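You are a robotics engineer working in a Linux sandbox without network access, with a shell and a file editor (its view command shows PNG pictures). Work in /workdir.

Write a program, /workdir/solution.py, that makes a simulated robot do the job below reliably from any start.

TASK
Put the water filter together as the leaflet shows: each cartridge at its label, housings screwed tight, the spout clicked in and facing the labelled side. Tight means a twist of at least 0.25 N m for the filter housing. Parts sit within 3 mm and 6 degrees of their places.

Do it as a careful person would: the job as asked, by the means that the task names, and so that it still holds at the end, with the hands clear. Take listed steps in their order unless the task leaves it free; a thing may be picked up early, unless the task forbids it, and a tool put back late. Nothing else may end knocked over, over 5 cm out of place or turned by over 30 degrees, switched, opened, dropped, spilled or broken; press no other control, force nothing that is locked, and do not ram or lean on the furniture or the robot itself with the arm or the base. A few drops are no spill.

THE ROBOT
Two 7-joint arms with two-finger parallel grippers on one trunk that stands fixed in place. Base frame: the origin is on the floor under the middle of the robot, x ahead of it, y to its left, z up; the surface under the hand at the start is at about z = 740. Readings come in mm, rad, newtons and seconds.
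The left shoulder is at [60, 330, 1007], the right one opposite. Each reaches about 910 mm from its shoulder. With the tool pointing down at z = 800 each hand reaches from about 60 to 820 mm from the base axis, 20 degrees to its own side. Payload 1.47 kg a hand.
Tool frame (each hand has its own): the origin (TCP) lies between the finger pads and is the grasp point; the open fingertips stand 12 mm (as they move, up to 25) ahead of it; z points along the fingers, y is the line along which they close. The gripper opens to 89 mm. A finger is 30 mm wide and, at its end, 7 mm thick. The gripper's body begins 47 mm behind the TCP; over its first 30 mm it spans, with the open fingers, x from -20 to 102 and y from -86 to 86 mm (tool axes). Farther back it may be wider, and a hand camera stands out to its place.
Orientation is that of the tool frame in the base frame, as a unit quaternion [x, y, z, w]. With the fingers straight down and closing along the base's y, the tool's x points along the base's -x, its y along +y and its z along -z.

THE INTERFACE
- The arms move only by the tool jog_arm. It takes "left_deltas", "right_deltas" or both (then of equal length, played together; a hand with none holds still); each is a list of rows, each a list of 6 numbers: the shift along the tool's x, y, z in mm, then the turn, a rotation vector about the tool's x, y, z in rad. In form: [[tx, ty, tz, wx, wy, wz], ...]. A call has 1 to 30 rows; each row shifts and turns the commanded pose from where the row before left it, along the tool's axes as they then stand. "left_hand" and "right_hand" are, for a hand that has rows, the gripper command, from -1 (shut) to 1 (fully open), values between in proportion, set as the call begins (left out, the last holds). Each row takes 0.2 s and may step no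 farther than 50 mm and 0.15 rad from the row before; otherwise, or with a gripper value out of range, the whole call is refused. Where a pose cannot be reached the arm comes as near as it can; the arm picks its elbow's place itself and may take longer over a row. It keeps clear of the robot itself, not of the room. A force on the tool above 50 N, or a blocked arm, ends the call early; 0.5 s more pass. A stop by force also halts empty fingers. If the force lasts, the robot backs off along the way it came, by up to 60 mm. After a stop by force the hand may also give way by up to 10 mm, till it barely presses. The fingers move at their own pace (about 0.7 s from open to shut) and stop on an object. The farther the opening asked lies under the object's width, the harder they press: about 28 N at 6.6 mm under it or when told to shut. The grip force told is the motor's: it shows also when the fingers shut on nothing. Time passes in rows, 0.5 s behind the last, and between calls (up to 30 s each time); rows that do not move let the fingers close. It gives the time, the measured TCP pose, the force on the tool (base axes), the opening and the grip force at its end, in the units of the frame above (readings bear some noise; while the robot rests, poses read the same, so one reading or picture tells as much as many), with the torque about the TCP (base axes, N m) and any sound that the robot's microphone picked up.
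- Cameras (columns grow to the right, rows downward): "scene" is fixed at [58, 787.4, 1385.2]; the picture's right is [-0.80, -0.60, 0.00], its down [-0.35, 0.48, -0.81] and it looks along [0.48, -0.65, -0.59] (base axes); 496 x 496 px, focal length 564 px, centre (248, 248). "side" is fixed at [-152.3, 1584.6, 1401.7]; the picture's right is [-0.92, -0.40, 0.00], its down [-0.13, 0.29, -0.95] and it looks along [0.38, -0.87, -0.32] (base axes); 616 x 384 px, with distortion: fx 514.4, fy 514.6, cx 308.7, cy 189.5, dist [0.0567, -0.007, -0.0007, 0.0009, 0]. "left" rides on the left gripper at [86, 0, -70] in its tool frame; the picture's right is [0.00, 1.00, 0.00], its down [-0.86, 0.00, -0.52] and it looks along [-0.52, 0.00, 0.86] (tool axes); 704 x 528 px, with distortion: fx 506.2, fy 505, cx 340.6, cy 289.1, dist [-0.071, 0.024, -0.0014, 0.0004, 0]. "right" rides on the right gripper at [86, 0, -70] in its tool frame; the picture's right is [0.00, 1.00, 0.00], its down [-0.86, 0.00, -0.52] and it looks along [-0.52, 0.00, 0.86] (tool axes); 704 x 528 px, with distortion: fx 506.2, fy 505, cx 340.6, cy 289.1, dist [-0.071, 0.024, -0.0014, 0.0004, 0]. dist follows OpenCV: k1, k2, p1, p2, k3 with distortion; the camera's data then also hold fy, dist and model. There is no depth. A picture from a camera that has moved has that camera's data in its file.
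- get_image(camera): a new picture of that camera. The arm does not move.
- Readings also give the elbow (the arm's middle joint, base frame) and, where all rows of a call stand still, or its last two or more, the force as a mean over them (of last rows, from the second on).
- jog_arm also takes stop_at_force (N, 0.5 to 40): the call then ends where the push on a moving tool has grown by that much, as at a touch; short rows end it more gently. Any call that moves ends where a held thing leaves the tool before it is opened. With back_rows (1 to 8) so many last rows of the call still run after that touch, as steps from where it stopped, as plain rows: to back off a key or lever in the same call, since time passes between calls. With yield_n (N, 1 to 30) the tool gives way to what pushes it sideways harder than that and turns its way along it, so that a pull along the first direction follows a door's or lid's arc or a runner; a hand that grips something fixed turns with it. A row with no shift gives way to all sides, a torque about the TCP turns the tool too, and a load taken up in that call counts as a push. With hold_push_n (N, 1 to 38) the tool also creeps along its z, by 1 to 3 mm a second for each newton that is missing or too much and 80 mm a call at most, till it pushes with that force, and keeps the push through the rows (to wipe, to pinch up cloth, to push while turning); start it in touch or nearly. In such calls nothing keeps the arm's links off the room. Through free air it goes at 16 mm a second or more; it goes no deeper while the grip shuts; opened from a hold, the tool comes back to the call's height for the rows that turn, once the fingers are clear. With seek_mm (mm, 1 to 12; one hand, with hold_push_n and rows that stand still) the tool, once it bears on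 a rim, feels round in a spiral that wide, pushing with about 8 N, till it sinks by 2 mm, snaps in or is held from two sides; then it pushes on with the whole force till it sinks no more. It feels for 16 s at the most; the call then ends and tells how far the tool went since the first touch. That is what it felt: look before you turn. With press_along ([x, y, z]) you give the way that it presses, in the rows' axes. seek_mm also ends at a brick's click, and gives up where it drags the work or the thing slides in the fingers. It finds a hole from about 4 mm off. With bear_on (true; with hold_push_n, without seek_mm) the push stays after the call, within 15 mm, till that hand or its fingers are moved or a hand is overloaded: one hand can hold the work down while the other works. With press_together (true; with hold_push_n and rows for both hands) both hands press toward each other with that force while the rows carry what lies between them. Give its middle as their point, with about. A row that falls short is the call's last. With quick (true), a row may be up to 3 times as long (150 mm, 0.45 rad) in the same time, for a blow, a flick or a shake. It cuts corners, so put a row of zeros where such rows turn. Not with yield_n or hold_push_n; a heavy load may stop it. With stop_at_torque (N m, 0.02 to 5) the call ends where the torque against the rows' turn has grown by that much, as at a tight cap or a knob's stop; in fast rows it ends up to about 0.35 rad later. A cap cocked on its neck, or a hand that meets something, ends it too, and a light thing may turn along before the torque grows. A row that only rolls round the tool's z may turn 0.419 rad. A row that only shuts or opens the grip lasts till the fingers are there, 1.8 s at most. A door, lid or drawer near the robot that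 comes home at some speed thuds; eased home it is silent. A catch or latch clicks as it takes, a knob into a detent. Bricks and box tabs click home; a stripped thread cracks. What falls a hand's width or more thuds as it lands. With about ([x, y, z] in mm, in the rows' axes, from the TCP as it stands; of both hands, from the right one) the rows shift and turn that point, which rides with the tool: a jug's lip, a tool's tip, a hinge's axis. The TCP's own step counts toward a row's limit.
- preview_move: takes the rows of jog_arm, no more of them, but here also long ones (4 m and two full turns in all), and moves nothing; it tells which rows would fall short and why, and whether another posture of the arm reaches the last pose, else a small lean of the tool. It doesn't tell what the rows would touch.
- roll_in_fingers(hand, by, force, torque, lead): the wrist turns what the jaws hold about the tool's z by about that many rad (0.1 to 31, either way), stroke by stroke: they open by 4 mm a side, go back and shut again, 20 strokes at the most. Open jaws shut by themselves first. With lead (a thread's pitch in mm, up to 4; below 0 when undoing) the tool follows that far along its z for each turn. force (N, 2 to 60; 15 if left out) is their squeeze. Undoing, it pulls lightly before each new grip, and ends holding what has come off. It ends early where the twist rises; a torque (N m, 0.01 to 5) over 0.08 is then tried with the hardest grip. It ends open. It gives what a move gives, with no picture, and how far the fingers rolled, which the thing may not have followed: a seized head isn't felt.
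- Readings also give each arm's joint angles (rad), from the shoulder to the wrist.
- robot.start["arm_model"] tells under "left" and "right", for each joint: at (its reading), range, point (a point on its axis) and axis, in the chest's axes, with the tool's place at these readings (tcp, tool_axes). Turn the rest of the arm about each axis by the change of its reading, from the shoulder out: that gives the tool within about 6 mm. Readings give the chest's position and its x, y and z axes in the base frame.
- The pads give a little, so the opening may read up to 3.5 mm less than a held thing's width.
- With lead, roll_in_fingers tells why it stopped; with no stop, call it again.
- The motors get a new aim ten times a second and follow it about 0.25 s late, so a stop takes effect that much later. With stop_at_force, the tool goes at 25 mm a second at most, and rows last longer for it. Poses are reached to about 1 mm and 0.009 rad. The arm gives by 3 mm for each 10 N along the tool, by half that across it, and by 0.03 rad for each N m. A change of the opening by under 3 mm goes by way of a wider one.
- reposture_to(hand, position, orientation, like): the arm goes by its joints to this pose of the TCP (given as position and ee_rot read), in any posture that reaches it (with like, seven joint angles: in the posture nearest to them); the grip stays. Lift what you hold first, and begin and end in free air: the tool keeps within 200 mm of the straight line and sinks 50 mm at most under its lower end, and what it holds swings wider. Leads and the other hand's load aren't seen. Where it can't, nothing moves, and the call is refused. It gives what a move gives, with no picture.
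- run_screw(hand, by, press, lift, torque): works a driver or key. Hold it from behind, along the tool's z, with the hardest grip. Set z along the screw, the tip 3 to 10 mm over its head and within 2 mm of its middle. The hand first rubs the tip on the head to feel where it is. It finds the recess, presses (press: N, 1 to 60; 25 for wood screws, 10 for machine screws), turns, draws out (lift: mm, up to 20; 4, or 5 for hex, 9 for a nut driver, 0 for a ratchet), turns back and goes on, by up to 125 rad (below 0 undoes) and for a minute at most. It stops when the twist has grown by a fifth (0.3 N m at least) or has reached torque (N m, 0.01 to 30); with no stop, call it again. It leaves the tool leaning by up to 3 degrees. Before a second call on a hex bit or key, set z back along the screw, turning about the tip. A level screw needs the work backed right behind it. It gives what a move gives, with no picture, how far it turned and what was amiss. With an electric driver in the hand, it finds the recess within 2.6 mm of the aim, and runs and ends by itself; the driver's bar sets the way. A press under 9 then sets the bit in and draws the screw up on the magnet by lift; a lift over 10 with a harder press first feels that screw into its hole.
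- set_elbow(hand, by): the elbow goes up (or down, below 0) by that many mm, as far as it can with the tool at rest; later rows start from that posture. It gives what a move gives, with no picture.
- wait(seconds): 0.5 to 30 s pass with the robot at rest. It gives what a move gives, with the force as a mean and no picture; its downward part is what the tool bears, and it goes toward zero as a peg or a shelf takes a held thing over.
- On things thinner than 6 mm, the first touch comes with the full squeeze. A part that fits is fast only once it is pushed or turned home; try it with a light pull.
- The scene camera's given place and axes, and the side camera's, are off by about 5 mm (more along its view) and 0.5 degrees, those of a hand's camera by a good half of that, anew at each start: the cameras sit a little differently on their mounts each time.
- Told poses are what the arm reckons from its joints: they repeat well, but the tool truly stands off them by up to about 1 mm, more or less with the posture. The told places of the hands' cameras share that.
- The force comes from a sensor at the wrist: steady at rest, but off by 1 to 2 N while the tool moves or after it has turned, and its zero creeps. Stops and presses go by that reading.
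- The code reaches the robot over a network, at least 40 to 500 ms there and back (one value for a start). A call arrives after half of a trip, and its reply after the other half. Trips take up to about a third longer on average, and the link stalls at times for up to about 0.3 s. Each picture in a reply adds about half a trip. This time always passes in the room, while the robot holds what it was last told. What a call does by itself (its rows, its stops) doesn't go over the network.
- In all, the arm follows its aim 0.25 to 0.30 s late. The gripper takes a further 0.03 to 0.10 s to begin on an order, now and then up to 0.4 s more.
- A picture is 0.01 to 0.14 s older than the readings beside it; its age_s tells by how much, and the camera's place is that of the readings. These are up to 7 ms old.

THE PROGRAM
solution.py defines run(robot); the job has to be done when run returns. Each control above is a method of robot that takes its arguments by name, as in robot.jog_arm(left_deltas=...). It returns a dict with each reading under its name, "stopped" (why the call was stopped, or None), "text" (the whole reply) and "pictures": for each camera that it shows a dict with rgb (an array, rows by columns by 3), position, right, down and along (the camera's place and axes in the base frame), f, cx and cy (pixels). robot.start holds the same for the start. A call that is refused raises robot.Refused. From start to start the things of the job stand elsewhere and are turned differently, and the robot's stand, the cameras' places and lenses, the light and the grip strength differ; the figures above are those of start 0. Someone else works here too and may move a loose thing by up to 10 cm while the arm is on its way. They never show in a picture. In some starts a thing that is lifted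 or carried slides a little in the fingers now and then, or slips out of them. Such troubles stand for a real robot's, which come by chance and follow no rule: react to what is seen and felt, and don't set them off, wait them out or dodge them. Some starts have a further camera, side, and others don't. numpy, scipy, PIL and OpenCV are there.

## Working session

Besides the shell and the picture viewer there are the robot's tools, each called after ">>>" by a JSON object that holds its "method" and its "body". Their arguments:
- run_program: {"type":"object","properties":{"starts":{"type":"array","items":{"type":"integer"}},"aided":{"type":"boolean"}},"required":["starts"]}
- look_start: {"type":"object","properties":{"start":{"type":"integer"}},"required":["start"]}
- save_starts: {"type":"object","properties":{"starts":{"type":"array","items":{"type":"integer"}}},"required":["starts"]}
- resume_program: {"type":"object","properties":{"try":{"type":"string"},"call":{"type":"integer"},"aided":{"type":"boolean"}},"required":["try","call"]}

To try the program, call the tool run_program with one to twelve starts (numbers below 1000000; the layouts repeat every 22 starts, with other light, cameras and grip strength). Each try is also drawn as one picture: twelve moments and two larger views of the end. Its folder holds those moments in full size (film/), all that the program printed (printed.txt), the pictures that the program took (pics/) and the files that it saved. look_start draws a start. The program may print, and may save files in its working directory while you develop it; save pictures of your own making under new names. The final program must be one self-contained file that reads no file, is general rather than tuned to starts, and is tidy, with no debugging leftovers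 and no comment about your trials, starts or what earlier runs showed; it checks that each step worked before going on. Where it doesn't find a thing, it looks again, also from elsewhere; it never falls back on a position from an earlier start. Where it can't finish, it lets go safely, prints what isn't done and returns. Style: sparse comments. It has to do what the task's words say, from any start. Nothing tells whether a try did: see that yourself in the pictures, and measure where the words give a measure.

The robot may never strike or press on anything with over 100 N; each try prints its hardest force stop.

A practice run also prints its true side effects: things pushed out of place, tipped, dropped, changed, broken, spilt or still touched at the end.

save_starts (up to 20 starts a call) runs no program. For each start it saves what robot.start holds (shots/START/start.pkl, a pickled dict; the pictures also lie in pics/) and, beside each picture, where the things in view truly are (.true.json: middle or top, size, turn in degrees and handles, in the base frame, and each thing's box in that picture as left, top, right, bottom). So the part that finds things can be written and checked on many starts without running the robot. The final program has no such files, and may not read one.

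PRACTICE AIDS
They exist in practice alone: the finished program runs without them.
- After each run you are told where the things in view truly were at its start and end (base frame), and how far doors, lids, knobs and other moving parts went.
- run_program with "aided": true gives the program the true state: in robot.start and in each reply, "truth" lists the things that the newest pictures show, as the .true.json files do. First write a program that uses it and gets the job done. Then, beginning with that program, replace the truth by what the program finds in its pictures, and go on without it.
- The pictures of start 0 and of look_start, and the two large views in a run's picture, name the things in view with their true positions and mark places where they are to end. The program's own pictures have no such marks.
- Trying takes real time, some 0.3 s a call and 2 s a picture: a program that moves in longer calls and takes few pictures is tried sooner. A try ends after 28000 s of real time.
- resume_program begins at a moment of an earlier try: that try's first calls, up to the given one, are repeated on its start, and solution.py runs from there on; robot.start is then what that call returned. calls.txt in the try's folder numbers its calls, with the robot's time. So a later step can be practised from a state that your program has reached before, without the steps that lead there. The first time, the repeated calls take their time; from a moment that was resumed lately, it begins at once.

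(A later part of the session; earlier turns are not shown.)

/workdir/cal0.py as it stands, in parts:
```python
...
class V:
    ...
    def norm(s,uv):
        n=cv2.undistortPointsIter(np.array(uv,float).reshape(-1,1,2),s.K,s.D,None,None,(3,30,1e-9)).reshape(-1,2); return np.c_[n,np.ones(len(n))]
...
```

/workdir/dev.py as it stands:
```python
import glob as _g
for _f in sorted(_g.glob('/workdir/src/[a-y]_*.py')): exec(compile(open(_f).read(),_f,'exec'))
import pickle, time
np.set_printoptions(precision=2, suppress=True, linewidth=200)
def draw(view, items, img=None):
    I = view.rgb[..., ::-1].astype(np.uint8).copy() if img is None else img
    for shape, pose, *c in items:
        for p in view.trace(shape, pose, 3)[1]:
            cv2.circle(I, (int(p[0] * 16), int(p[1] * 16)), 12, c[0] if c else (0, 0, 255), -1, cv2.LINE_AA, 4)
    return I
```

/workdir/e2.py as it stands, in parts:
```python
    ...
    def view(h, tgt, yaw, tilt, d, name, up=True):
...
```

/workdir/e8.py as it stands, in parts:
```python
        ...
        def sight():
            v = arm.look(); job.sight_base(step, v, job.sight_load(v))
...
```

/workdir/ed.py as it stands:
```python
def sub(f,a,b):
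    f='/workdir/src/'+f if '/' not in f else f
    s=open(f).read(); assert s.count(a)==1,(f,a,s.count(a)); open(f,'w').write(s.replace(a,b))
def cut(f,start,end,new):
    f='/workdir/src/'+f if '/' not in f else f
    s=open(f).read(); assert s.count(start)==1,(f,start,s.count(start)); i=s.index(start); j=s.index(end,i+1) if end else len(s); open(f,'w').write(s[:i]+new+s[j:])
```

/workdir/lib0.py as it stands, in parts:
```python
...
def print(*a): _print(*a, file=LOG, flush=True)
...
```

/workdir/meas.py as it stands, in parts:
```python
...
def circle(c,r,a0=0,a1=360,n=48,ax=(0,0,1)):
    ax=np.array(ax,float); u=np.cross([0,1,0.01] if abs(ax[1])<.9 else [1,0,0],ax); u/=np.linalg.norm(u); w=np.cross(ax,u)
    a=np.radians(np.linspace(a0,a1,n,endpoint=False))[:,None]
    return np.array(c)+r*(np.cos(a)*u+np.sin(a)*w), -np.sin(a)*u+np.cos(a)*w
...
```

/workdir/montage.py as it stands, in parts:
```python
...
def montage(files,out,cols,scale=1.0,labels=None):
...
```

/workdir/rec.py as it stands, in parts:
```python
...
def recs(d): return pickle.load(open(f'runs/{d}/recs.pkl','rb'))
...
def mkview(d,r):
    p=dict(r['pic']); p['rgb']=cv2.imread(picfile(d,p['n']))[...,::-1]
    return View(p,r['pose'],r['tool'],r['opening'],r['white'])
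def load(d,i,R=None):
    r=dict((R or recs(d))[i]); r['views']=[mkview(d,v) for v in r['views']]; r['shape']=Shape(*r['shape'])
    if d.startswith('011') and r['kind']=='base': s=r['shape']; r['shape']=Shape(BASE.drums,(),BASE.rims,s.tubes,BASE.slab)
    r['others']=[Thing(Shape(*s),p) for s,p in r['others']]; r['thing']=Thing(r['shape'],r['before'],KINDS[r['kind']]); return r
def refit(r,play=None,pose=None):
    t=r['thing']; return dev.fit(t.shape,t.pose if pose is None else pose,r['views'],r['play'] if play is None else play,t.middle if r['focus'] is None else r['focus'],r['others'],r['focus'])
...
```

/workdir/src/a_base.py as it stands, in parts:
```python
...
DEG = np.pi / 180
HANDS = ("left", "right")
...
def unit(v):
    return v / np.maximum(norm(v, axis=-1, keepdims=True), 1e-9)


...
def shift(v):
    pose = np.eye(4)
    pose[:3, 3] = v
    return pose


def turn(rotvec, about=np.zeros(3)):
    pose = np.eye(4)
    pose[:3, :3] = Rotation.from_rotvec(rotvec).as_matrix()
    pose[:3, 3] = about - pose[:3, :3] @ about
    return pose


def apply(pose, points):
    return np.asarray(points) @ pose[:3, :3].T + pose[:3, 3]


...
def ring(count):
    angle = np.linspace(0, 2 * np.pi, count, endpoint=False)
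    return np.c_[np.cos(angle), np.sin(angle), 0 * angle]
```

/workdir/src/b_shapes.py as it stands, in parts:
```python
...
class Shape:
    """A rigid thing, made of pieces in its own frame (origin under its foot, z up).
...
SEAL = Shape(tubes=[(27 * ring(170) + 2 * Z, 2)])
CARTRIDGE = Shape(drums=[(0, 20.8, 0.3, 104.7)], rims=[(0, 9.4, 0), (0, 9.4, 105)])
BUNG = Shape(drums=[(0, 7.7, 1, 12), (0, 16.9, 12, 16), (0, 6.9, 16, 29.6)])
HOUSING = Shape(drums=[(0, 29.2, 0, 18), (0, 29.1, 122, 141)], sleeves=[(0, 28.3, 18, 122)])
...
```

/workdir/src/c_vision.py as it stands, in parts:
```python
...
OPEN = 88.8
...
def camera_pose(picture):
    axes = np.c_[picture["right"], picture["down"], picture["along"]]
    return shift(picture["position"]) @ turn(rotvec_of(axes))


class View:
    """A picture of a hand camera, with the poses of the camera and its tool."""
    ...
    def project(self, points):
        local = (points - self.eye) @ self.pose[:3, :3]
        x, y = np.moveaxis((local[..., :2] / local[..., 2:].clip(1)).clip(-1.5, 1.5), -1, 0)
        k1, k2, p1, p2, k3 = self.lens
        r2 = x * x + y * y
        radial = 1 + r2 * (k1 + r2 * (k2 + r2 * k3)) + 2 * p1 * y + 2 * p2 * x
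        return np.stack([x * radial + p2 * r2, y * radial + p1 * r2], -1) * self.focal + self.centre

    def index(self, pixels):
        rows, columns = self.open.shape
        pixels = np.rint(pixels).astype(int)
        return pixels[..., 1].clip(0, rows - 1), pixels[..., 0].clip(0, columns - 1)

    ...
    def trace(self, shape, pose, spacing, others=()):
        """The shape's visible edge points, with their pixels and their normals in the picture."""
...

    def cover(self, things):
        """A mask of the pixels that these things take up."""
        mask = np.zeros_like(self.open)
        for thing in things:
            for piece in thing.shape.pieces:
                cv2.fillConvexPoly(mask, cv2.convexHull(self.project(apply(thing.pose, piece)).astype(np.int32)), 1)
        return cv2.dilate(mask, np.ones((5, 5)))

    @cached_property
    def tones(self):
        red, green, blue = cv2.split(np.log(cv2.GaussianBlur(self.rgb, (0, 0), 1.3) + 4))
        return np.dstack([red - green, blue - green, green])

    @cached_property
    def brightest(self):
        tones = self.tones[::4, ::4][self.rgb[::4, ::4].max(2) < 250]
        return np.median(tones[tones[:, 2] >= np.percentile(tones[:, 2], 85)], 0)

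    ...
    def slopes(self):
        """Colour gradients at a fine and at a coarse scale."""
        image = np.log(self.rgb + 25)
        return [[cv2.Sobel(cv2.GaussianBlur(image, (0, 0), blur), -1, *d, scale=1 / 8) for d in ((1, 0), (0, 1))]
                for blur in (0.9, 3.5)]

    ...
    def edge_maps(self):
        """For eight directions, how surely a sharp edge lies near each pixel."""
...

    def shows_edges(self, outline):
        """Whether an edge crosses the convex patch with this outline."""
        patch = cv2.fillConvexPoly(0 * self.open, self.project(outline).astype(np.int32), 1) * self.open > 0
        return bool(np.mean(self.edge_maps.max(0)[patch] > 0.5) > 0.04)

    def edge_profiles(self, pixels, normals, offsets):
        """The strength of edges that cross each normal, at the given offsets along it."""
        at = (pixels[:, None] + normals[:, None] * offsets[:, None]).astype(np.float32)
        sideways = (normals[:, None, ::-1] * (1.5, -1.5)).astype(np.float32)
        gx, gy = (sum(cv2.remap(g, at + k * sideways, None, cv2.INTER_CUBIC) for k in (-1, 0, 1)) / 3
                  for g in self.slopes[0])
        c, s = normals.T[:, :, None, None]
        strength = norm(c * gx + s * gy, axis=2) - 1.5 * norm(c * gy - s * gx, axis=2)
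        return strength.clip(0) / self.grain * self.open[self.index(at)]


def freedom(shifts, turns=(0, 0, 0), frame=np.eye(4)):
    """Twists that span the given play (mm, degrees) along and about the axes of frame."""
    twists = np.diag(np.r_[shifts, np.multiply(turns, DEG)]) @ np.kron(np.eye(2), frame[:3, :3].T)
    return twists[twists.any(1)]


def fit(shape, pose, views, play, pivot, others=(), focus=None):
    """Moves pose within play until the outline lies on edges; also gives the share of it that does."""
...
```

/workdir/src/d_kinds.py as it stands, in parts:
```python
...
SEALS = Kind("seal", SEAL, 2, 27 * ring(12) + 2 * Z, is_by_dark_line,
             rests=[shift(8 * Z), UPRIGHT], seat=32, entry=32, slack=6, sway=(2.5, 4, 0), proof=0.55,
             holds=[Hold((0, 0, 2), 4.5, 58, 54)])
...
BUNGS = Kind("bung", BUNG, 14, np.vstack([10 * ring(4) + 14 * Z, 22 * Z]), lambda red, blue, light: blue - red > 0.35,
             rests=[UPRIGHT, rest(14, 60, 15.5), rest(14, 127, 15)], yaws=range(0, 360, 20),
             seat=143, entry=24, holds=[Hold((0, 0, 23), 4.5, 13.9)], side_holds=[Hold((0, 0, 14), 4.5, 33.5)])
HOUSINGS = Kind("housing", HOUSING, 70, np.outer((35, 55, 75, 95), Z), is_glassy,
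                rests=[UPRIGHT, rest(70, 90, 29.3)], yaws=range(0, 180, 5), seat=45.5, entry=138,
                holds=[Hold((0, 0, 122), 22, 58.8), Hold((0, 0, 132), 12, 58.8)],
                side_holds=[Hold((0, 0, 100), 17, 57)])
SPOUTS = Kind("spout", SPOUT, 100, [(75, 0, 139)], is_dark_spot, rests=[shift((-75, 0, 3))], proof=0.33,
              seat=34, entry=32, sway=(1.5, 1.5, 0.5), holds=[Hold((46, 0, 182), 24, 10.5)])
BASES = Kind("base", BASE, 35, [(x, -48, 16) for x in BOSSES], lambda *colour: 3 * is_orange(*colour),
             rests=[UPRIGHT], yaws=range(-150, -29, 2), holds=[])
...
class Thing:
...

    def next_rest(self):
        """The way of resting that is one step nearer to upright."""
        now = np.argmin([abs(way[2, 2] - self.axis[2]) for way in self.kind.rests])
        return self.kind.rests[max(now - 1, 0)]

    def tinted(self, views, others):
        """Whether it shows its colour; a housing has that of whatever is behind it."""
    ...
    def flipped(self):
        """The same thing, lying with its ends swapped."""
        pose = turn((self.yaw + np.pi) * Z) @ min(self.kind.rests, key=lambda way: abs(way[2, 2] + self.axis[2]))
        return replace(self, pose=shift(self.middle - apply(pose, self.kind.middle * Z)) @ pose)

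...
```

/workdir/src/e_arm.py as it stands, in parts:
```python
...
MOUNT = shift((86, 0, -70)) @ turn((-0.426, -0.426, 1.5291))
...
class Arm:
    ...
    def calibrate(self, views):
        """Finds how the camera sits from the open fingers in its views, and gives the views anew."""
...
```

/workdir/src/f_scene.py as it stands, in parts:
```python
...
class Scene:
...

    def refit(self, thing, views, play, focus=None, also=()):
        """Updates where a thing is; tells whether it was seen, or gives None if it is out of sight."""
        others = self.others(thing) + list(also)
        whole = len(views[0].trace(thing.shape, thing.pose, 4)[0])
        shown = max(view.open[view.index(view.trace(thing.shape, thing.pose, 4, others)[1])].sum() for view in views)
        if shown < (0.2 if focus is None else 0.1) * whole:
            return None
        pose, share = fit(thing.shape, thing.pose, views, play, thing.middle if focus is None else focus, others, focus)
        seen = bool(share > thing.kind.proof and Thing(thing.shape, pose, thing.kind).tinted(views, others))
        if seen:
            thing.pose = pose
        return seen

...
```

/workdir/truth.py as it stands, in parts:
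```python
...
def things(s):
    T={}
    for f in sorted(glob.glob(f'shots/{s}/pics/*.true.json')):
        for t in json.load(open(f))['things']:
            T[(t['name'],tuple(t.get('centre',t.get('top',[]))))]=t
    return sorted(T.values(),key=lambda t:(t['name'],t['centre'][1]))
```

View /workdir/tmp/m.png

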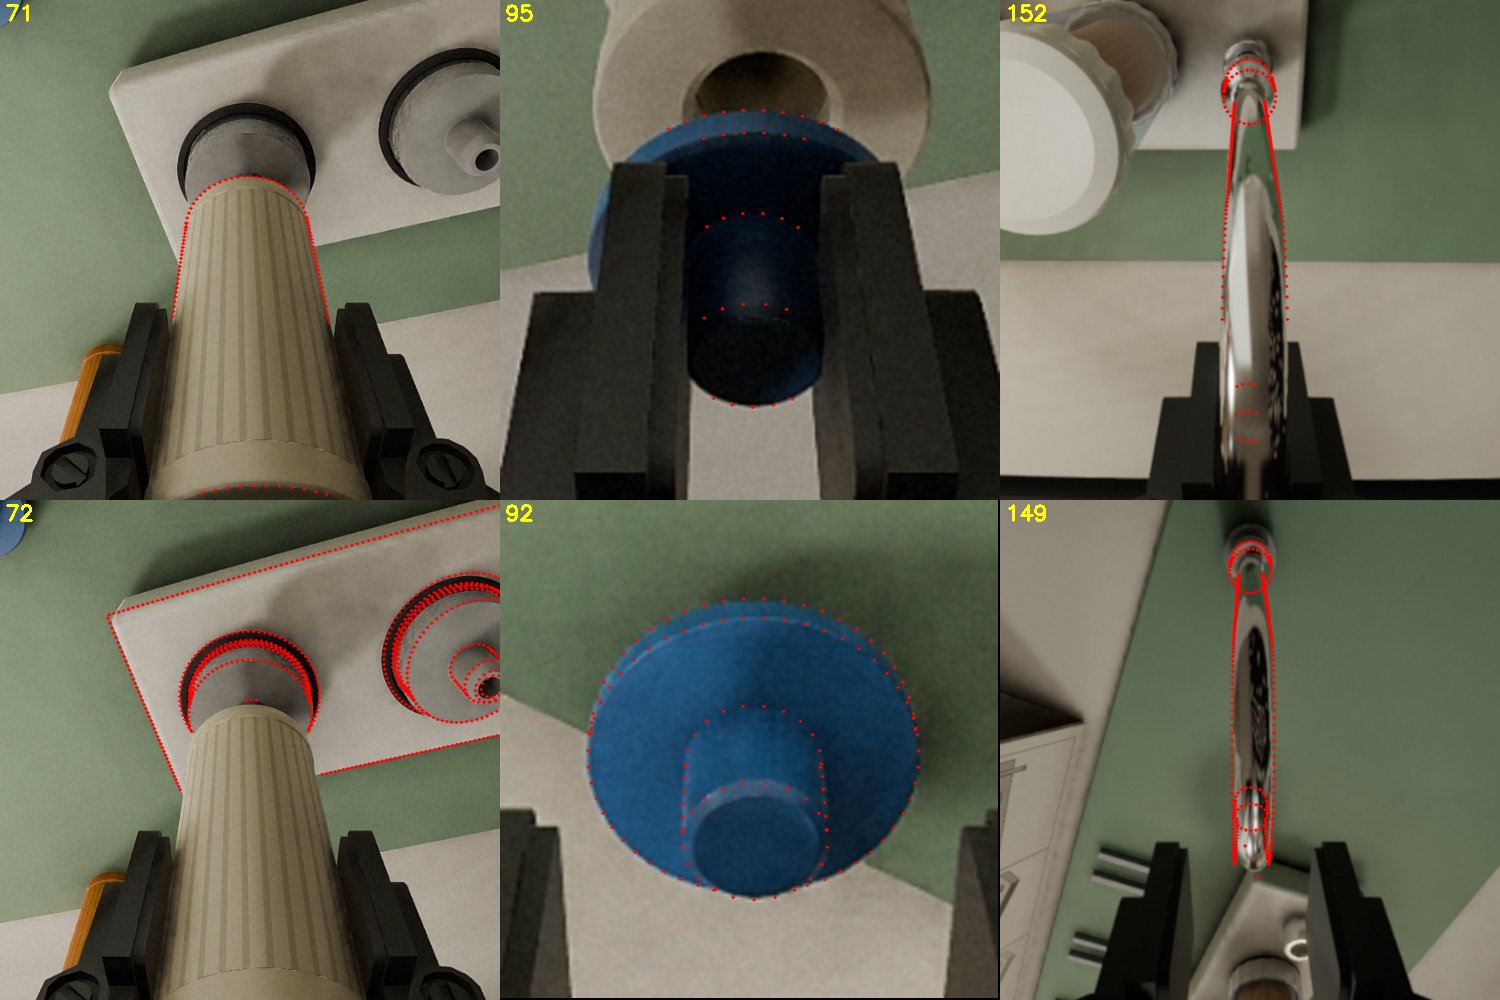

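```bash
cd /workdir; cat > bench2.py <<'E'
from rec import *
import sys,collections
class RR: pass
def mounts(d,R):
    s=[r for r in R if 'survey' in r][0]; out={}
    r=RR(); r.start=pickle.load(open('shots/0/start.pkl','rb'))
    for h in HANDS:
        a=Arm(r,h,None); a.calibrate([mkview(d,v) for v in s['survey'] if v['pic']['cam']==h]); out[h]=a.mount
    return out
def centre(kind,pose): return apply(pose,{SPOUTS:(35.75,0,100.5),BUNGS:(0,0,15),HOUSINGS:(0,0,72),BASES:(0,0,34.5)}.get(kind,(0,0,kind.middle)))
def truth(r):
    kind=r['thing'].kind; c=centre(kind,r['after'])
    T=[t for t in r['views'][-1].picture['truth'] or [] if kind.name.split()[0] in t['name'] and (kind is not HOUSINGS or 'seal' not in t['name'])]
    return min(T,key=lambda t:norm(c-t['centre'])) if T else None
def loadall(d,keep=lambda r:True):
    R=recs(d); M=mounts(d,R); print(d,*[(M[h]-MOUNT)[:3,3] for h in HANDS])
    for i,r in enumerate(R):
        if 'survey' in r or len(r['views'])>1 or not keep(r): continue
        r['views'][0]['pose']=r['views'][0]['tool']@M[r['views'][0]['pic']['cam']]
        r=load(d,i,R); r['i']=i; r['truth']=truth(r)
        if r['truth']: yield r
if __name__=='__main__':
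  for d in sys.argv[1:]:
    G=collections.defaultdict(list)
    for r in loadall(d):
        t=r['thing']; k=t.kind
        if r['truth'].get('tilt',0)>3: continue
        if k is not BASES: t.shape=k.shape
        start=shift(r['truth']['centre']-centre(k,r['after']))@r['after']
        if k not in (BASES,SPOUTS,SEALS): start=shift(r['truth']['centre']-centre(k,np.eye(4)))
        p,s=refit(r,freedom((1.5,1.5,1.5),(0,0,0.5*(k is BASES))),start)
        p,s=refit(r,freedom((1.5,1.5,1.5),(0,0,0.5*(k is BASES))),p)
        e=centre(k,p)-r['truth']['centre']; T=r['views'][0].tool
        G[k.name[:4],r['who'],r['views'][0].picture['cam'][0]].append([e@unit(T[:3,0]*(1,1,0)),e@T[:3,1],e[2],s])
    for g in sorted(G): a=np.array(G[g]); print(*g,len(a),np.median(a,0),a.std(0) if len(a)>2 else '')
E
./py bench2.py 012_start5 > tmp/o1; cp src/c_vision.py tmp/c_old.py; python3 - <<'E'
from ed import *
cut('c_vision.py','        image = np.log(self.rgb + 25)','    @cached_property\n    def grain','''        smooth, patch = cv2.GaussianBlur(self.rgb, (0, 0), 0.9), np.ones((9, 9))
        level = (cv2.dilate(smooth, patch) + cv2.erode(smooth, patch)) / 2 + 25
        return [[cv2.Sobel(image, -1, *d, scale=1 / 8) / level for d in ((1, 0), (0, 1))]
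                for image in (smooth, cv2.GaussianBlur(self.rgb, (0, 0), 3.5))]

''')
E
./py bench2.py 012_start5 > tmp/o2; paste tmp/o1 <(cut -d'[' -f2- tmp/o2) | sed 's/  */ /g'
```

```text
012_start5 [-0.97 -2.06 -4.54] [-2.71 -1.63 3.56]	-1.01 -2.04 -4.58] [-2.74 -1.57 3.49]
base sight_base l 40 [-0.83 -1.6 -1.25 0.73] [0.4 0.61 0.58 0.05]	-0.83 -1.58 -1.26 0.74] [0.4 0.61 0.58 0.06]
base sight_base r 19 [-0.79 -0.02 0.48 0.69] [0.35 0.75 0.29 0.04]	-0.86 -0.02 0.54 0.7 ] [0.33 0.8 0.22 0.05]
bung pick l 6 [-0.18 -0.75 -1.32 0.89] [0.48 0.19 0.39 0.02]	-0.19 -0.77 -1.29 0.89] [0.48 0.19 0.36 0.02]
bung seated l 3 [ 0.03 -1.51 -1.13 0.82] [0.22 0.45 0.37 0.06]	-0.16 -1.51 -1.06 0.8 ] [0.26 0.45 0.28 0.03]
bung sight_load l 6 [ 0.37 -0.82 -0.58 0.67] [0.25 0.22 0.13 0.03]	 0.33 -0.82 -0.6 0.68] [0.26 0.22 0.14 0.03]
carb pick l 2 [-0.92 -0.76 -1.9 0.79] 	-0.91 -0.81 -1.8 0.83] 
carb seated l 1 [-2.54 -0.56 -2.4 0.87] 	-2.49 -0.59 -2.24 0.85] 
carb sight_load l 2 [-1.91 -0.41 -2.22 0.87] 	-1.89 -0.39 -2.15 0.89] 
hous pick l 2 [-0.94 -1.58 -1.83 0.6 ] 	-1.5 -1.7 -2.17 0.57] 
hous pick r 4 [-0.1 -0.44 0.07 0.7 ] [0.12 0.07 0.4 0.01]	-0.29 -0.45 0. 0.68] [0.14 0.04 0.41 0.01]
hous seated l 4 [-1.21 -1.39 1.12 0.61] [0.3 0.3 1.6 0.03]	-1.23 -1.4 1.19 0.62] [0.32 0.31 1.65 0.03]
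hous seated r 2 [-0.28 -0.27 0.32 0.65] 	-0.46 -0.28 0.16 0.63] 
hous sight_load l 2 [ 0.13 -1.26 0.71 0.63] 	 0.13 -1.26 0.76 0.63] 
hous sight_load r 4 [-0.37 0.7 -0.3 0.63] [0.67 0.58 0.41 0.06]	-0.56 0.72 -0.29 0.67] [0.73 0.59 0.28 0.04]
mine pick l 2 [-1.7 -0.97 -2.81 0.84] 	-1.49 -1.04 -2.51 0.8 ] 
mine seated l 1 [-2.66 -1.08 -2.3 0.88] 	-2.7 -1.05 -2.28 0.88] 
mine sight_load l 2 [-2.58 -0.37 -1.22 0.85] 	-1.87 -0.51 -2.38 0.84] 
seal pick l 6 [ 0.52 -1.08 -0.74 0.89] [0.24 0.27 0.1 0. ]	 0.5 -1.08 -0.72 0.89] [0.24 0.27 0.09 0.01]
seal pick r 4 [-0.44 -0.12 1.03 0.92] [0.2 0.28 0.12 0.01]	-0.46 -0.09 1.13 0.95] [0.19 0.28 0.12 0.01]
seal seated l 2 [-0.39 -0.98 -1.13 1. ] 	-0.37 -1. -1.03 1. ] 
seal seated r 1 [-0.99 -0.43 -0.56 1. ] 	-0.88 -0.43 -0.25 1. ] 
seal sight_load l 9 [-0.24 -0.24 -0.55 0.97] [0.47 0.22 0.48 0.12]	-0.27 -0.22 -0.61 0.99] [0.45 0.21 0.49 0.12]
seal sight_load r 8 [0.08 0.1 0.94 0.94] [0.31 0.15 0.51 0.04]	-0. 0.14 0.98 0.96] [0.28 0.15 0.48 0.03]
sedi pick l 2 [-0.87 -0.43 -1.47 0.77] 	-0.87 -0.44 -1.46 0.76] 
sedi seated l 1 [-1.3 -0.91 -2.08 0.8 ] 	-1.35 -0.91 -2.09 0.8 ] 
sedi sight_load l 2 [-1.12 -1.47 -0.03 0.7 ] 	-1.26 -1.41 -0.78 0.71] 
spou pick r 2 [-1.44 -0.78 -0.22 0.54] 	-1.32 -0.79 -0.34 0.52] 
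spou seated r 1 [ 0.07 -1.01 0.17 0.5 ] 	-0.06 -0.93 0.36 0.48] 
spou sight_load r 2 [-4.35 0.21 -0.33 0.63] 	-4.32 0.24 -0.37 0.64] 
```

```bash
cd /workdir; cp tmp/c_old.py src/c_vision.py; python3 - <<'E'
from ed import *
sub('b_shapes.py','(0, 20.8, 0.3, 104.7)','(0, 20.55, 0.3, 104.7)')
sub('b_shapes.py','(0, 6.9, 16, 29.6)])','(0, 6.9, 16, 29.2)], rims=[(0, 6.2, 30)])')
cut('f_scene.py','    def refit(',None,'''    def refit(self, thing, views, plays, focus=None, also=(), proof=None):
        """Updates where a thing is, within the narrowest play that fits about as well as any.

        Tells whether it was seen, or gives None if it is out of sight.
        """
        others = self.others(thing) + list(also)
        if max(view.exposure(thing, others) for view in views) < (0.2 if focus is None else 0.1):
            return None
        fits = [fit(thing.shape, thing.pose, views, play, thing.middle if focus is None else focus, others, focus)
                for play in plays]
        pose, share = fits[np.argmax([share - 0.06 * i for i, (_, share) in enumerate(fits)])]
        seen = bool(share > (proof or thing.kind.proof) and replace(thing, pose=pose).tinted(views, others))
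        if seen:
            thing.pose = pose
        return seen


''')
sub('c_vision.py','''    def cover(self''','''    def exposure(self, thing, others):
        """The share of a thing's outline that is in sight."""
        pixels = self.trace(thing.shape, thing.pose, 4, others)[1]
        return self.open[self.index(pixels)].sum() / len(self.trace(thing.shape, thing.pose, 4)[1])

    def cover(self''')
sub('d_kinds.py','''    def next_rest(self):''','''    def plays(self, across, up):
        return [self.play(wider * across, up) for wider in (1, 3)]

    def next_rest(self):''')
E
./py bench2.py 012_start5 | grep -e carb -e sedi -e mine -e bung | cut -c1-60
cat > tmp/a.py <<'E'
from dry import *
for n in (8,14,15):
    print(n,*[f"{t['name'].split()[-1 if 'bung' in t['name'] or 'filter' in t['name'] else 0][:4]}{np.array(t['centre']).astype(int)[:2]}"+(f"~{t['tilt']}/{t['yaw']}" if t.get('tilt',0)>10 else '') for t in things(n) if 'seal' not in t['name']])
E
./py tmp/a.py
```

```text
bung pick l 6 [-0.18 -0.73 -1.28  0.87] [0.46 0.2  0.46 0.03
bung seated l 3 [-0.11 -1.54 -1.09  0.79] [0.22 0.45 0.26 0.
bung sight_load l 6 [ 0.09 -0.63 -1.23  0.75] [0.3  0.27 0.1
carb pick l 2 [-0.45 -0.86 -1.05  0.8 ] 
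carb seated l 1 [-1.77 -0.59 -1.57  0.93] 
carb sight_load l 2 [-1.49 -0.33 -2.08  0.92] 
mine pick l 2 [-0.79 -1.03 -1.6   0.85] 
mine seated l 1 [-1.94 -1.07 -1.33  0.92] 
mine sight_load l 2 [-1.37 -0.48 -2.06  0.79] 
sedi pick l 2 [-0.19 -0.42 -0.59  0.8 ] 
sedi seated l 1 [-0.5  -0.91 -1.22  0.82] 
sedi sight_load l 2 [-0.39 -1.33 -1.51  0.82] 
8 carb[529 359] bung[729 323] bung[660 416] bung[369 446] base[593  65] hous[ 513 -334] hous[ 488 -213] hous[ 615 -187] spou[ 710 -248] mine[461 210] prep[613  65] sedi[375 315]~90/90.0
14 carb[682 363] bung[696 233] bung[410 413]~127/-168.0 bung[475 541] base[593  65] hous[ 514 -323] hous[ 372 -215]~90/89.0 hous[ 668 -145] spou[ 710 -248] mine[399 334] sedi[536 337]
15 carb[680 348] bung[398 321] bung[575 402] bung[676 453] base[593  65] hous[ 611 -330] hous[ 352 -234]~90/96.0 hous[ 643 -165] spou[ 710 -248] mine[468 215] sedi[486 293]
```

```bash
cd /workdir; cat > tmp/a.py <<'E'
from rec import *
for i in range(27,32):
    o=pickle.load(open(f'runs/004_start14/v{i}.pkl','rb'))
    if i==27: print(type(o),[type(x) for x in o] if not isinstance(o,dict) else o.keys())
ims=[]
for i in (28,30):
    o=pickle.load(open(f'runs/004_start14/v{i}.pkl','rb')); p=[x for x in (o if not isinstance(o,dict) else [o]+list(o.values())) if isinstance(x,dict) and 'rgb' in x][0]
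    v=View(p,camera_pose(p),camera_pose(p)@inv(MOUNT),OPEN); print(v.eye)
    ims+= [p['rgb'][...,::-1].copy(),cv2.cvtColor((v.edge_maps.max(0)*255).astype(np.uint8),cv2.COLOR_GRAY2BGR)]
montage.montage(ims,'tmp/m.png',4,0.55)
E
./py tmp/a.py
```

```text
Traceback (most recent call last):
  File "/workdir/tmp/a.py", line 3, in <module>
    o=pickle.load(open(f'runs/004_start14/v{i}.pkl','rb'))
                  ~~~~^^^^^^^^^^^^^^^^^^^^^^^^^^^^^^^^^^^
FileNotFoundError: [Errno 2] No such file or directory: 'runs/004_start14/v27.pkl'
```

View /workdir/tmp/m.png

```text
The path /workdir/tmp/m.png does not exist. Please provide a valid path.
```

```bash
cd /workdir; ls runs/004_start14/*.pkl | tail -3; sed -i 's/v{i}.pkl/v{i:03d}.pkl/' tmp/a.py; ./py tmp/a.py
```

```text
runs/004_start14/v31_hlying.pkl
runs/004_start14/v32_hous.pkl
runs/004_start14/v33_hous.pklTraceback (most recent call last):
  File "/workdir/tmp/a.py", line 3, in <module>
    o=pickle.load(open(f'runs/004_start14/v{i:03d}.pkl','rb'))
                  ~~~~^^^^^^^^^^^^^^^^^^^^^^^^^^^^^^^^^^^^^^^
FileNotFoundError: [Errno 2] No such file or directory: 'runs/004_start14/v027.pkl'
```

View /workdir/tmp/m.png

```text
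The path /workdir/tmp/m.png does not exist. Please provide a valid path.
```

```bash
cd /workdir; sed -i 's/v{i:03d}.pkl/v{i}_hlying.pkl/' tmp/a.py; ./py tmp/a.py
```

```text
<class 'dict'> dict_keys(['pic', 'hand', 'pose', 'truth'])
[ 247.3 -215.5  975.6]
[ 540.8 -184.5  965. ]
```

View /workdir/tmp/m.png

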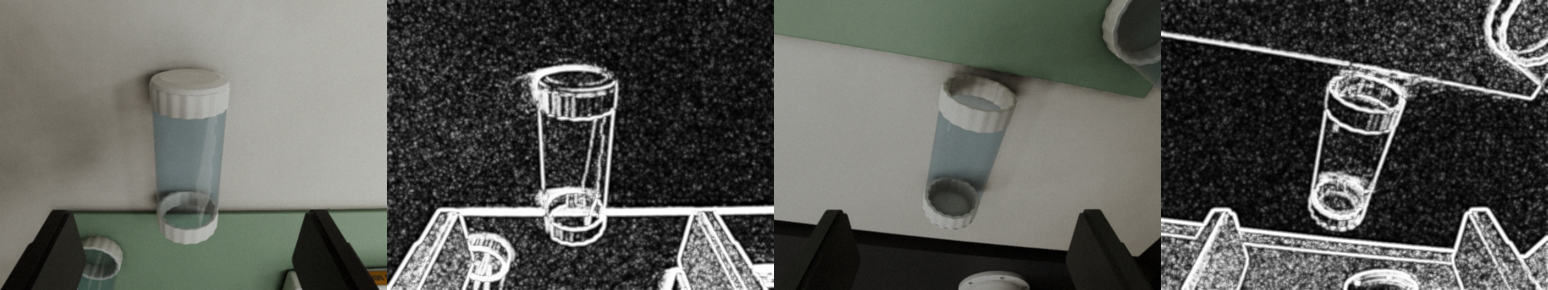

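```bash
cd /workdir; python3 - <<'E'
from ed import *
cut('c_vision.py','    def shows_edges','    def edge_profiles','''    def shows_edge(self, line):
        """Whether an edge runs along this line, give or take a few pixels."""
        pixels = self.project(line)
        normals = unit(np.gradient(pixels, axis=0))[:, ::-1] * (1, -1)
        return bool(self.edge_profiles(pixels, normals, np.arange(-4.0, 5)).mean(0).max() > 1.5)

''')
E
cat > tmp/a.py <<'E'
from rec import *
for i in (27,28,29,30,31):
    o=pickle.load(open(f'runs/004_start14/v{i}_hlying.pkl','rb')); p=o['pic']
    v=View(p,camera_pose(p),camera_pose(p)@inv(MOUNT),OPEN)
    t=Thing(HOUSING,shift((374,-215,740))@turn(179*DEG*Z)@HOUSINGS.rests[1],HOUSINGS)
    for t in t,t.flipped():
        t.pose,s=fit(HOUSING,t.pose,[v],t.play(4,3),t.middle)
        end,inner=(0,18) if apply(inv(t.pose),v.eye)[2]<70 else (144,126)
        line=apply(t.pose,26*np.roll(ring(72),6,0)[:13]+inner*Z)
        px=v.project(line); n=unit(np.gradient(px,axis=0))[:,::-1]*(1,-1)
        print(i,round(s,2),end,apply(inv(t.pose),v.eye).round(),v.edge_profiles(px,n,np.arange(-7.0,8)).mean(0).round(1))
E
./py tmp/a.py
```

```text
27 0.7 0 [-218.   -5.   68.] [ 5.8  6.7  6.4  3.8  2.3 13.2 20.9 18.7 11.5  5.9  2.4  0.4  0.6  0.9  1.1]
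27 0.66 0 [-220.    5.   61.] [ 5.5  4.   2.3  1.6  5.7 11.  10.5  4.4  3.2  5.4  6.5  7.   6.6  5.3  3.5]
28 0.71 144 [-203.    3.  196.] [0.9 0.9 0.7 0.4 0.4 1.  1.9 3.3 4.4 5.2 4.9 3.1 1.2 0.3 0.3]
28 0.7 0 [-200.   -3.  -58.] [2.  1.2 1.9 3.3 2.9 1.3 0.9 0.5 0.3 1.3 3.1 4.8 5.1 4.2 3.2]
29 0.78 144 [-203. -124.   72.] [10.7  7.4  2.   0.4  0.7  0.5  0.5  1.   2.3  2.9  2.7  3.6  5.9  7.9  6.5]
29 0.73 144 [-203.  124.   75.] [0.6 0.5 0.6 0.8 0.8 0.6 0.7 0.5 0.2 0.3 0.2 0.3 1.3 3.2 6.3]
30 0.78 0 [-195.  -33.  -94.] [ 1.9  2.   2.1  2.1  1.4  2.9  8.9 10.7  6.7  2.2  0.8  1.   1.2  1.2  1.3]
30 0.75 144 [-193.   33.  234.] [1.5 1.2 1.6 2.  1.9 1.6 1.5 1.5 1.2 0.9 0.8 0.8 0.5 1.1 4.3]
31 0.78 144 [-290. -177.   76.] [11.2 17.6 20.6 20.2 20.7 19.2 12.8  5.8  2.9  2.8  6.9  9.6  5.9  0.8  0.5]
31 0.77 0 [-291.  177.   65.] [ 2.9  2.1  1.6  1.2  0.7  0.4  0.8  2.2  7.3  9.   5.6  2.5  2.3  7.1 15.7]
```

```bash
cd /workdir; cat > tmp/a.py <<'E'
from rec import *
V=[]
for i in (27,28,29,30,31):
    o=pickle.load(open(f'runs/004_start14/v{i}_hlying.pkl','rb')); p=o['pic']
    V.append(View(p,camera_pose(p),camera_pose(p)@inv(MOUNT),OPEN))
H2=Shape(HOUSING.drums,HOUSING.sleeves,rims=[(0,24,144),(0,25.8,0)])
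ims=[]
for v in V:
    t=Thing(HOUSING,shift((374,-215,740))@turn(179*DEG*Z)@HOUSINGS.rests[1],HOUSINGS)
    t.pose,s=fit(HOUSING,t.pose,[v],t.play(4,3),t.middle)
    print([round(fit(H2,w.pose,[v],w.play(3,1),w.middle)[1],2) for w in (t,t.flipped())])
    if v in (V[0],V[1],V[3]):
      for z in (9,132):
        c=v.project(apply(t.pose,z*Z)).astype(int); x,y=c[0]-85,c[1]-60;k=3
        I=cv2.resize((v.rgb[y:y+120,x:x+170,::-1]*2-130).clip(0,255).astype(np.uint8),None,fx=k,fy=k,interpolation=cv2.INTER_CUBIC)
        for p in v.trace(H2,t.pose,4)[1]:
            q=(p-(x,y)+0.5)*k-0.5; cv2.circle(I,(int(q[0]*16),int(q[1]*16)),16,(0,0,255),-1,cv2.LINE_AA,4)
        ims.append(I)
montage.montage(ims[::2]+ims[1::2],'tmp/m.png',3,1)
E
./py tmp/a.py | sed 's/np.float64//g'
```

```text
[(0.68), (0.63)]
[(0.67), (0.64)]
[(0.75), (0.7)]
[(0.72), (0.67)]
[(0.78), (0.74)]
```

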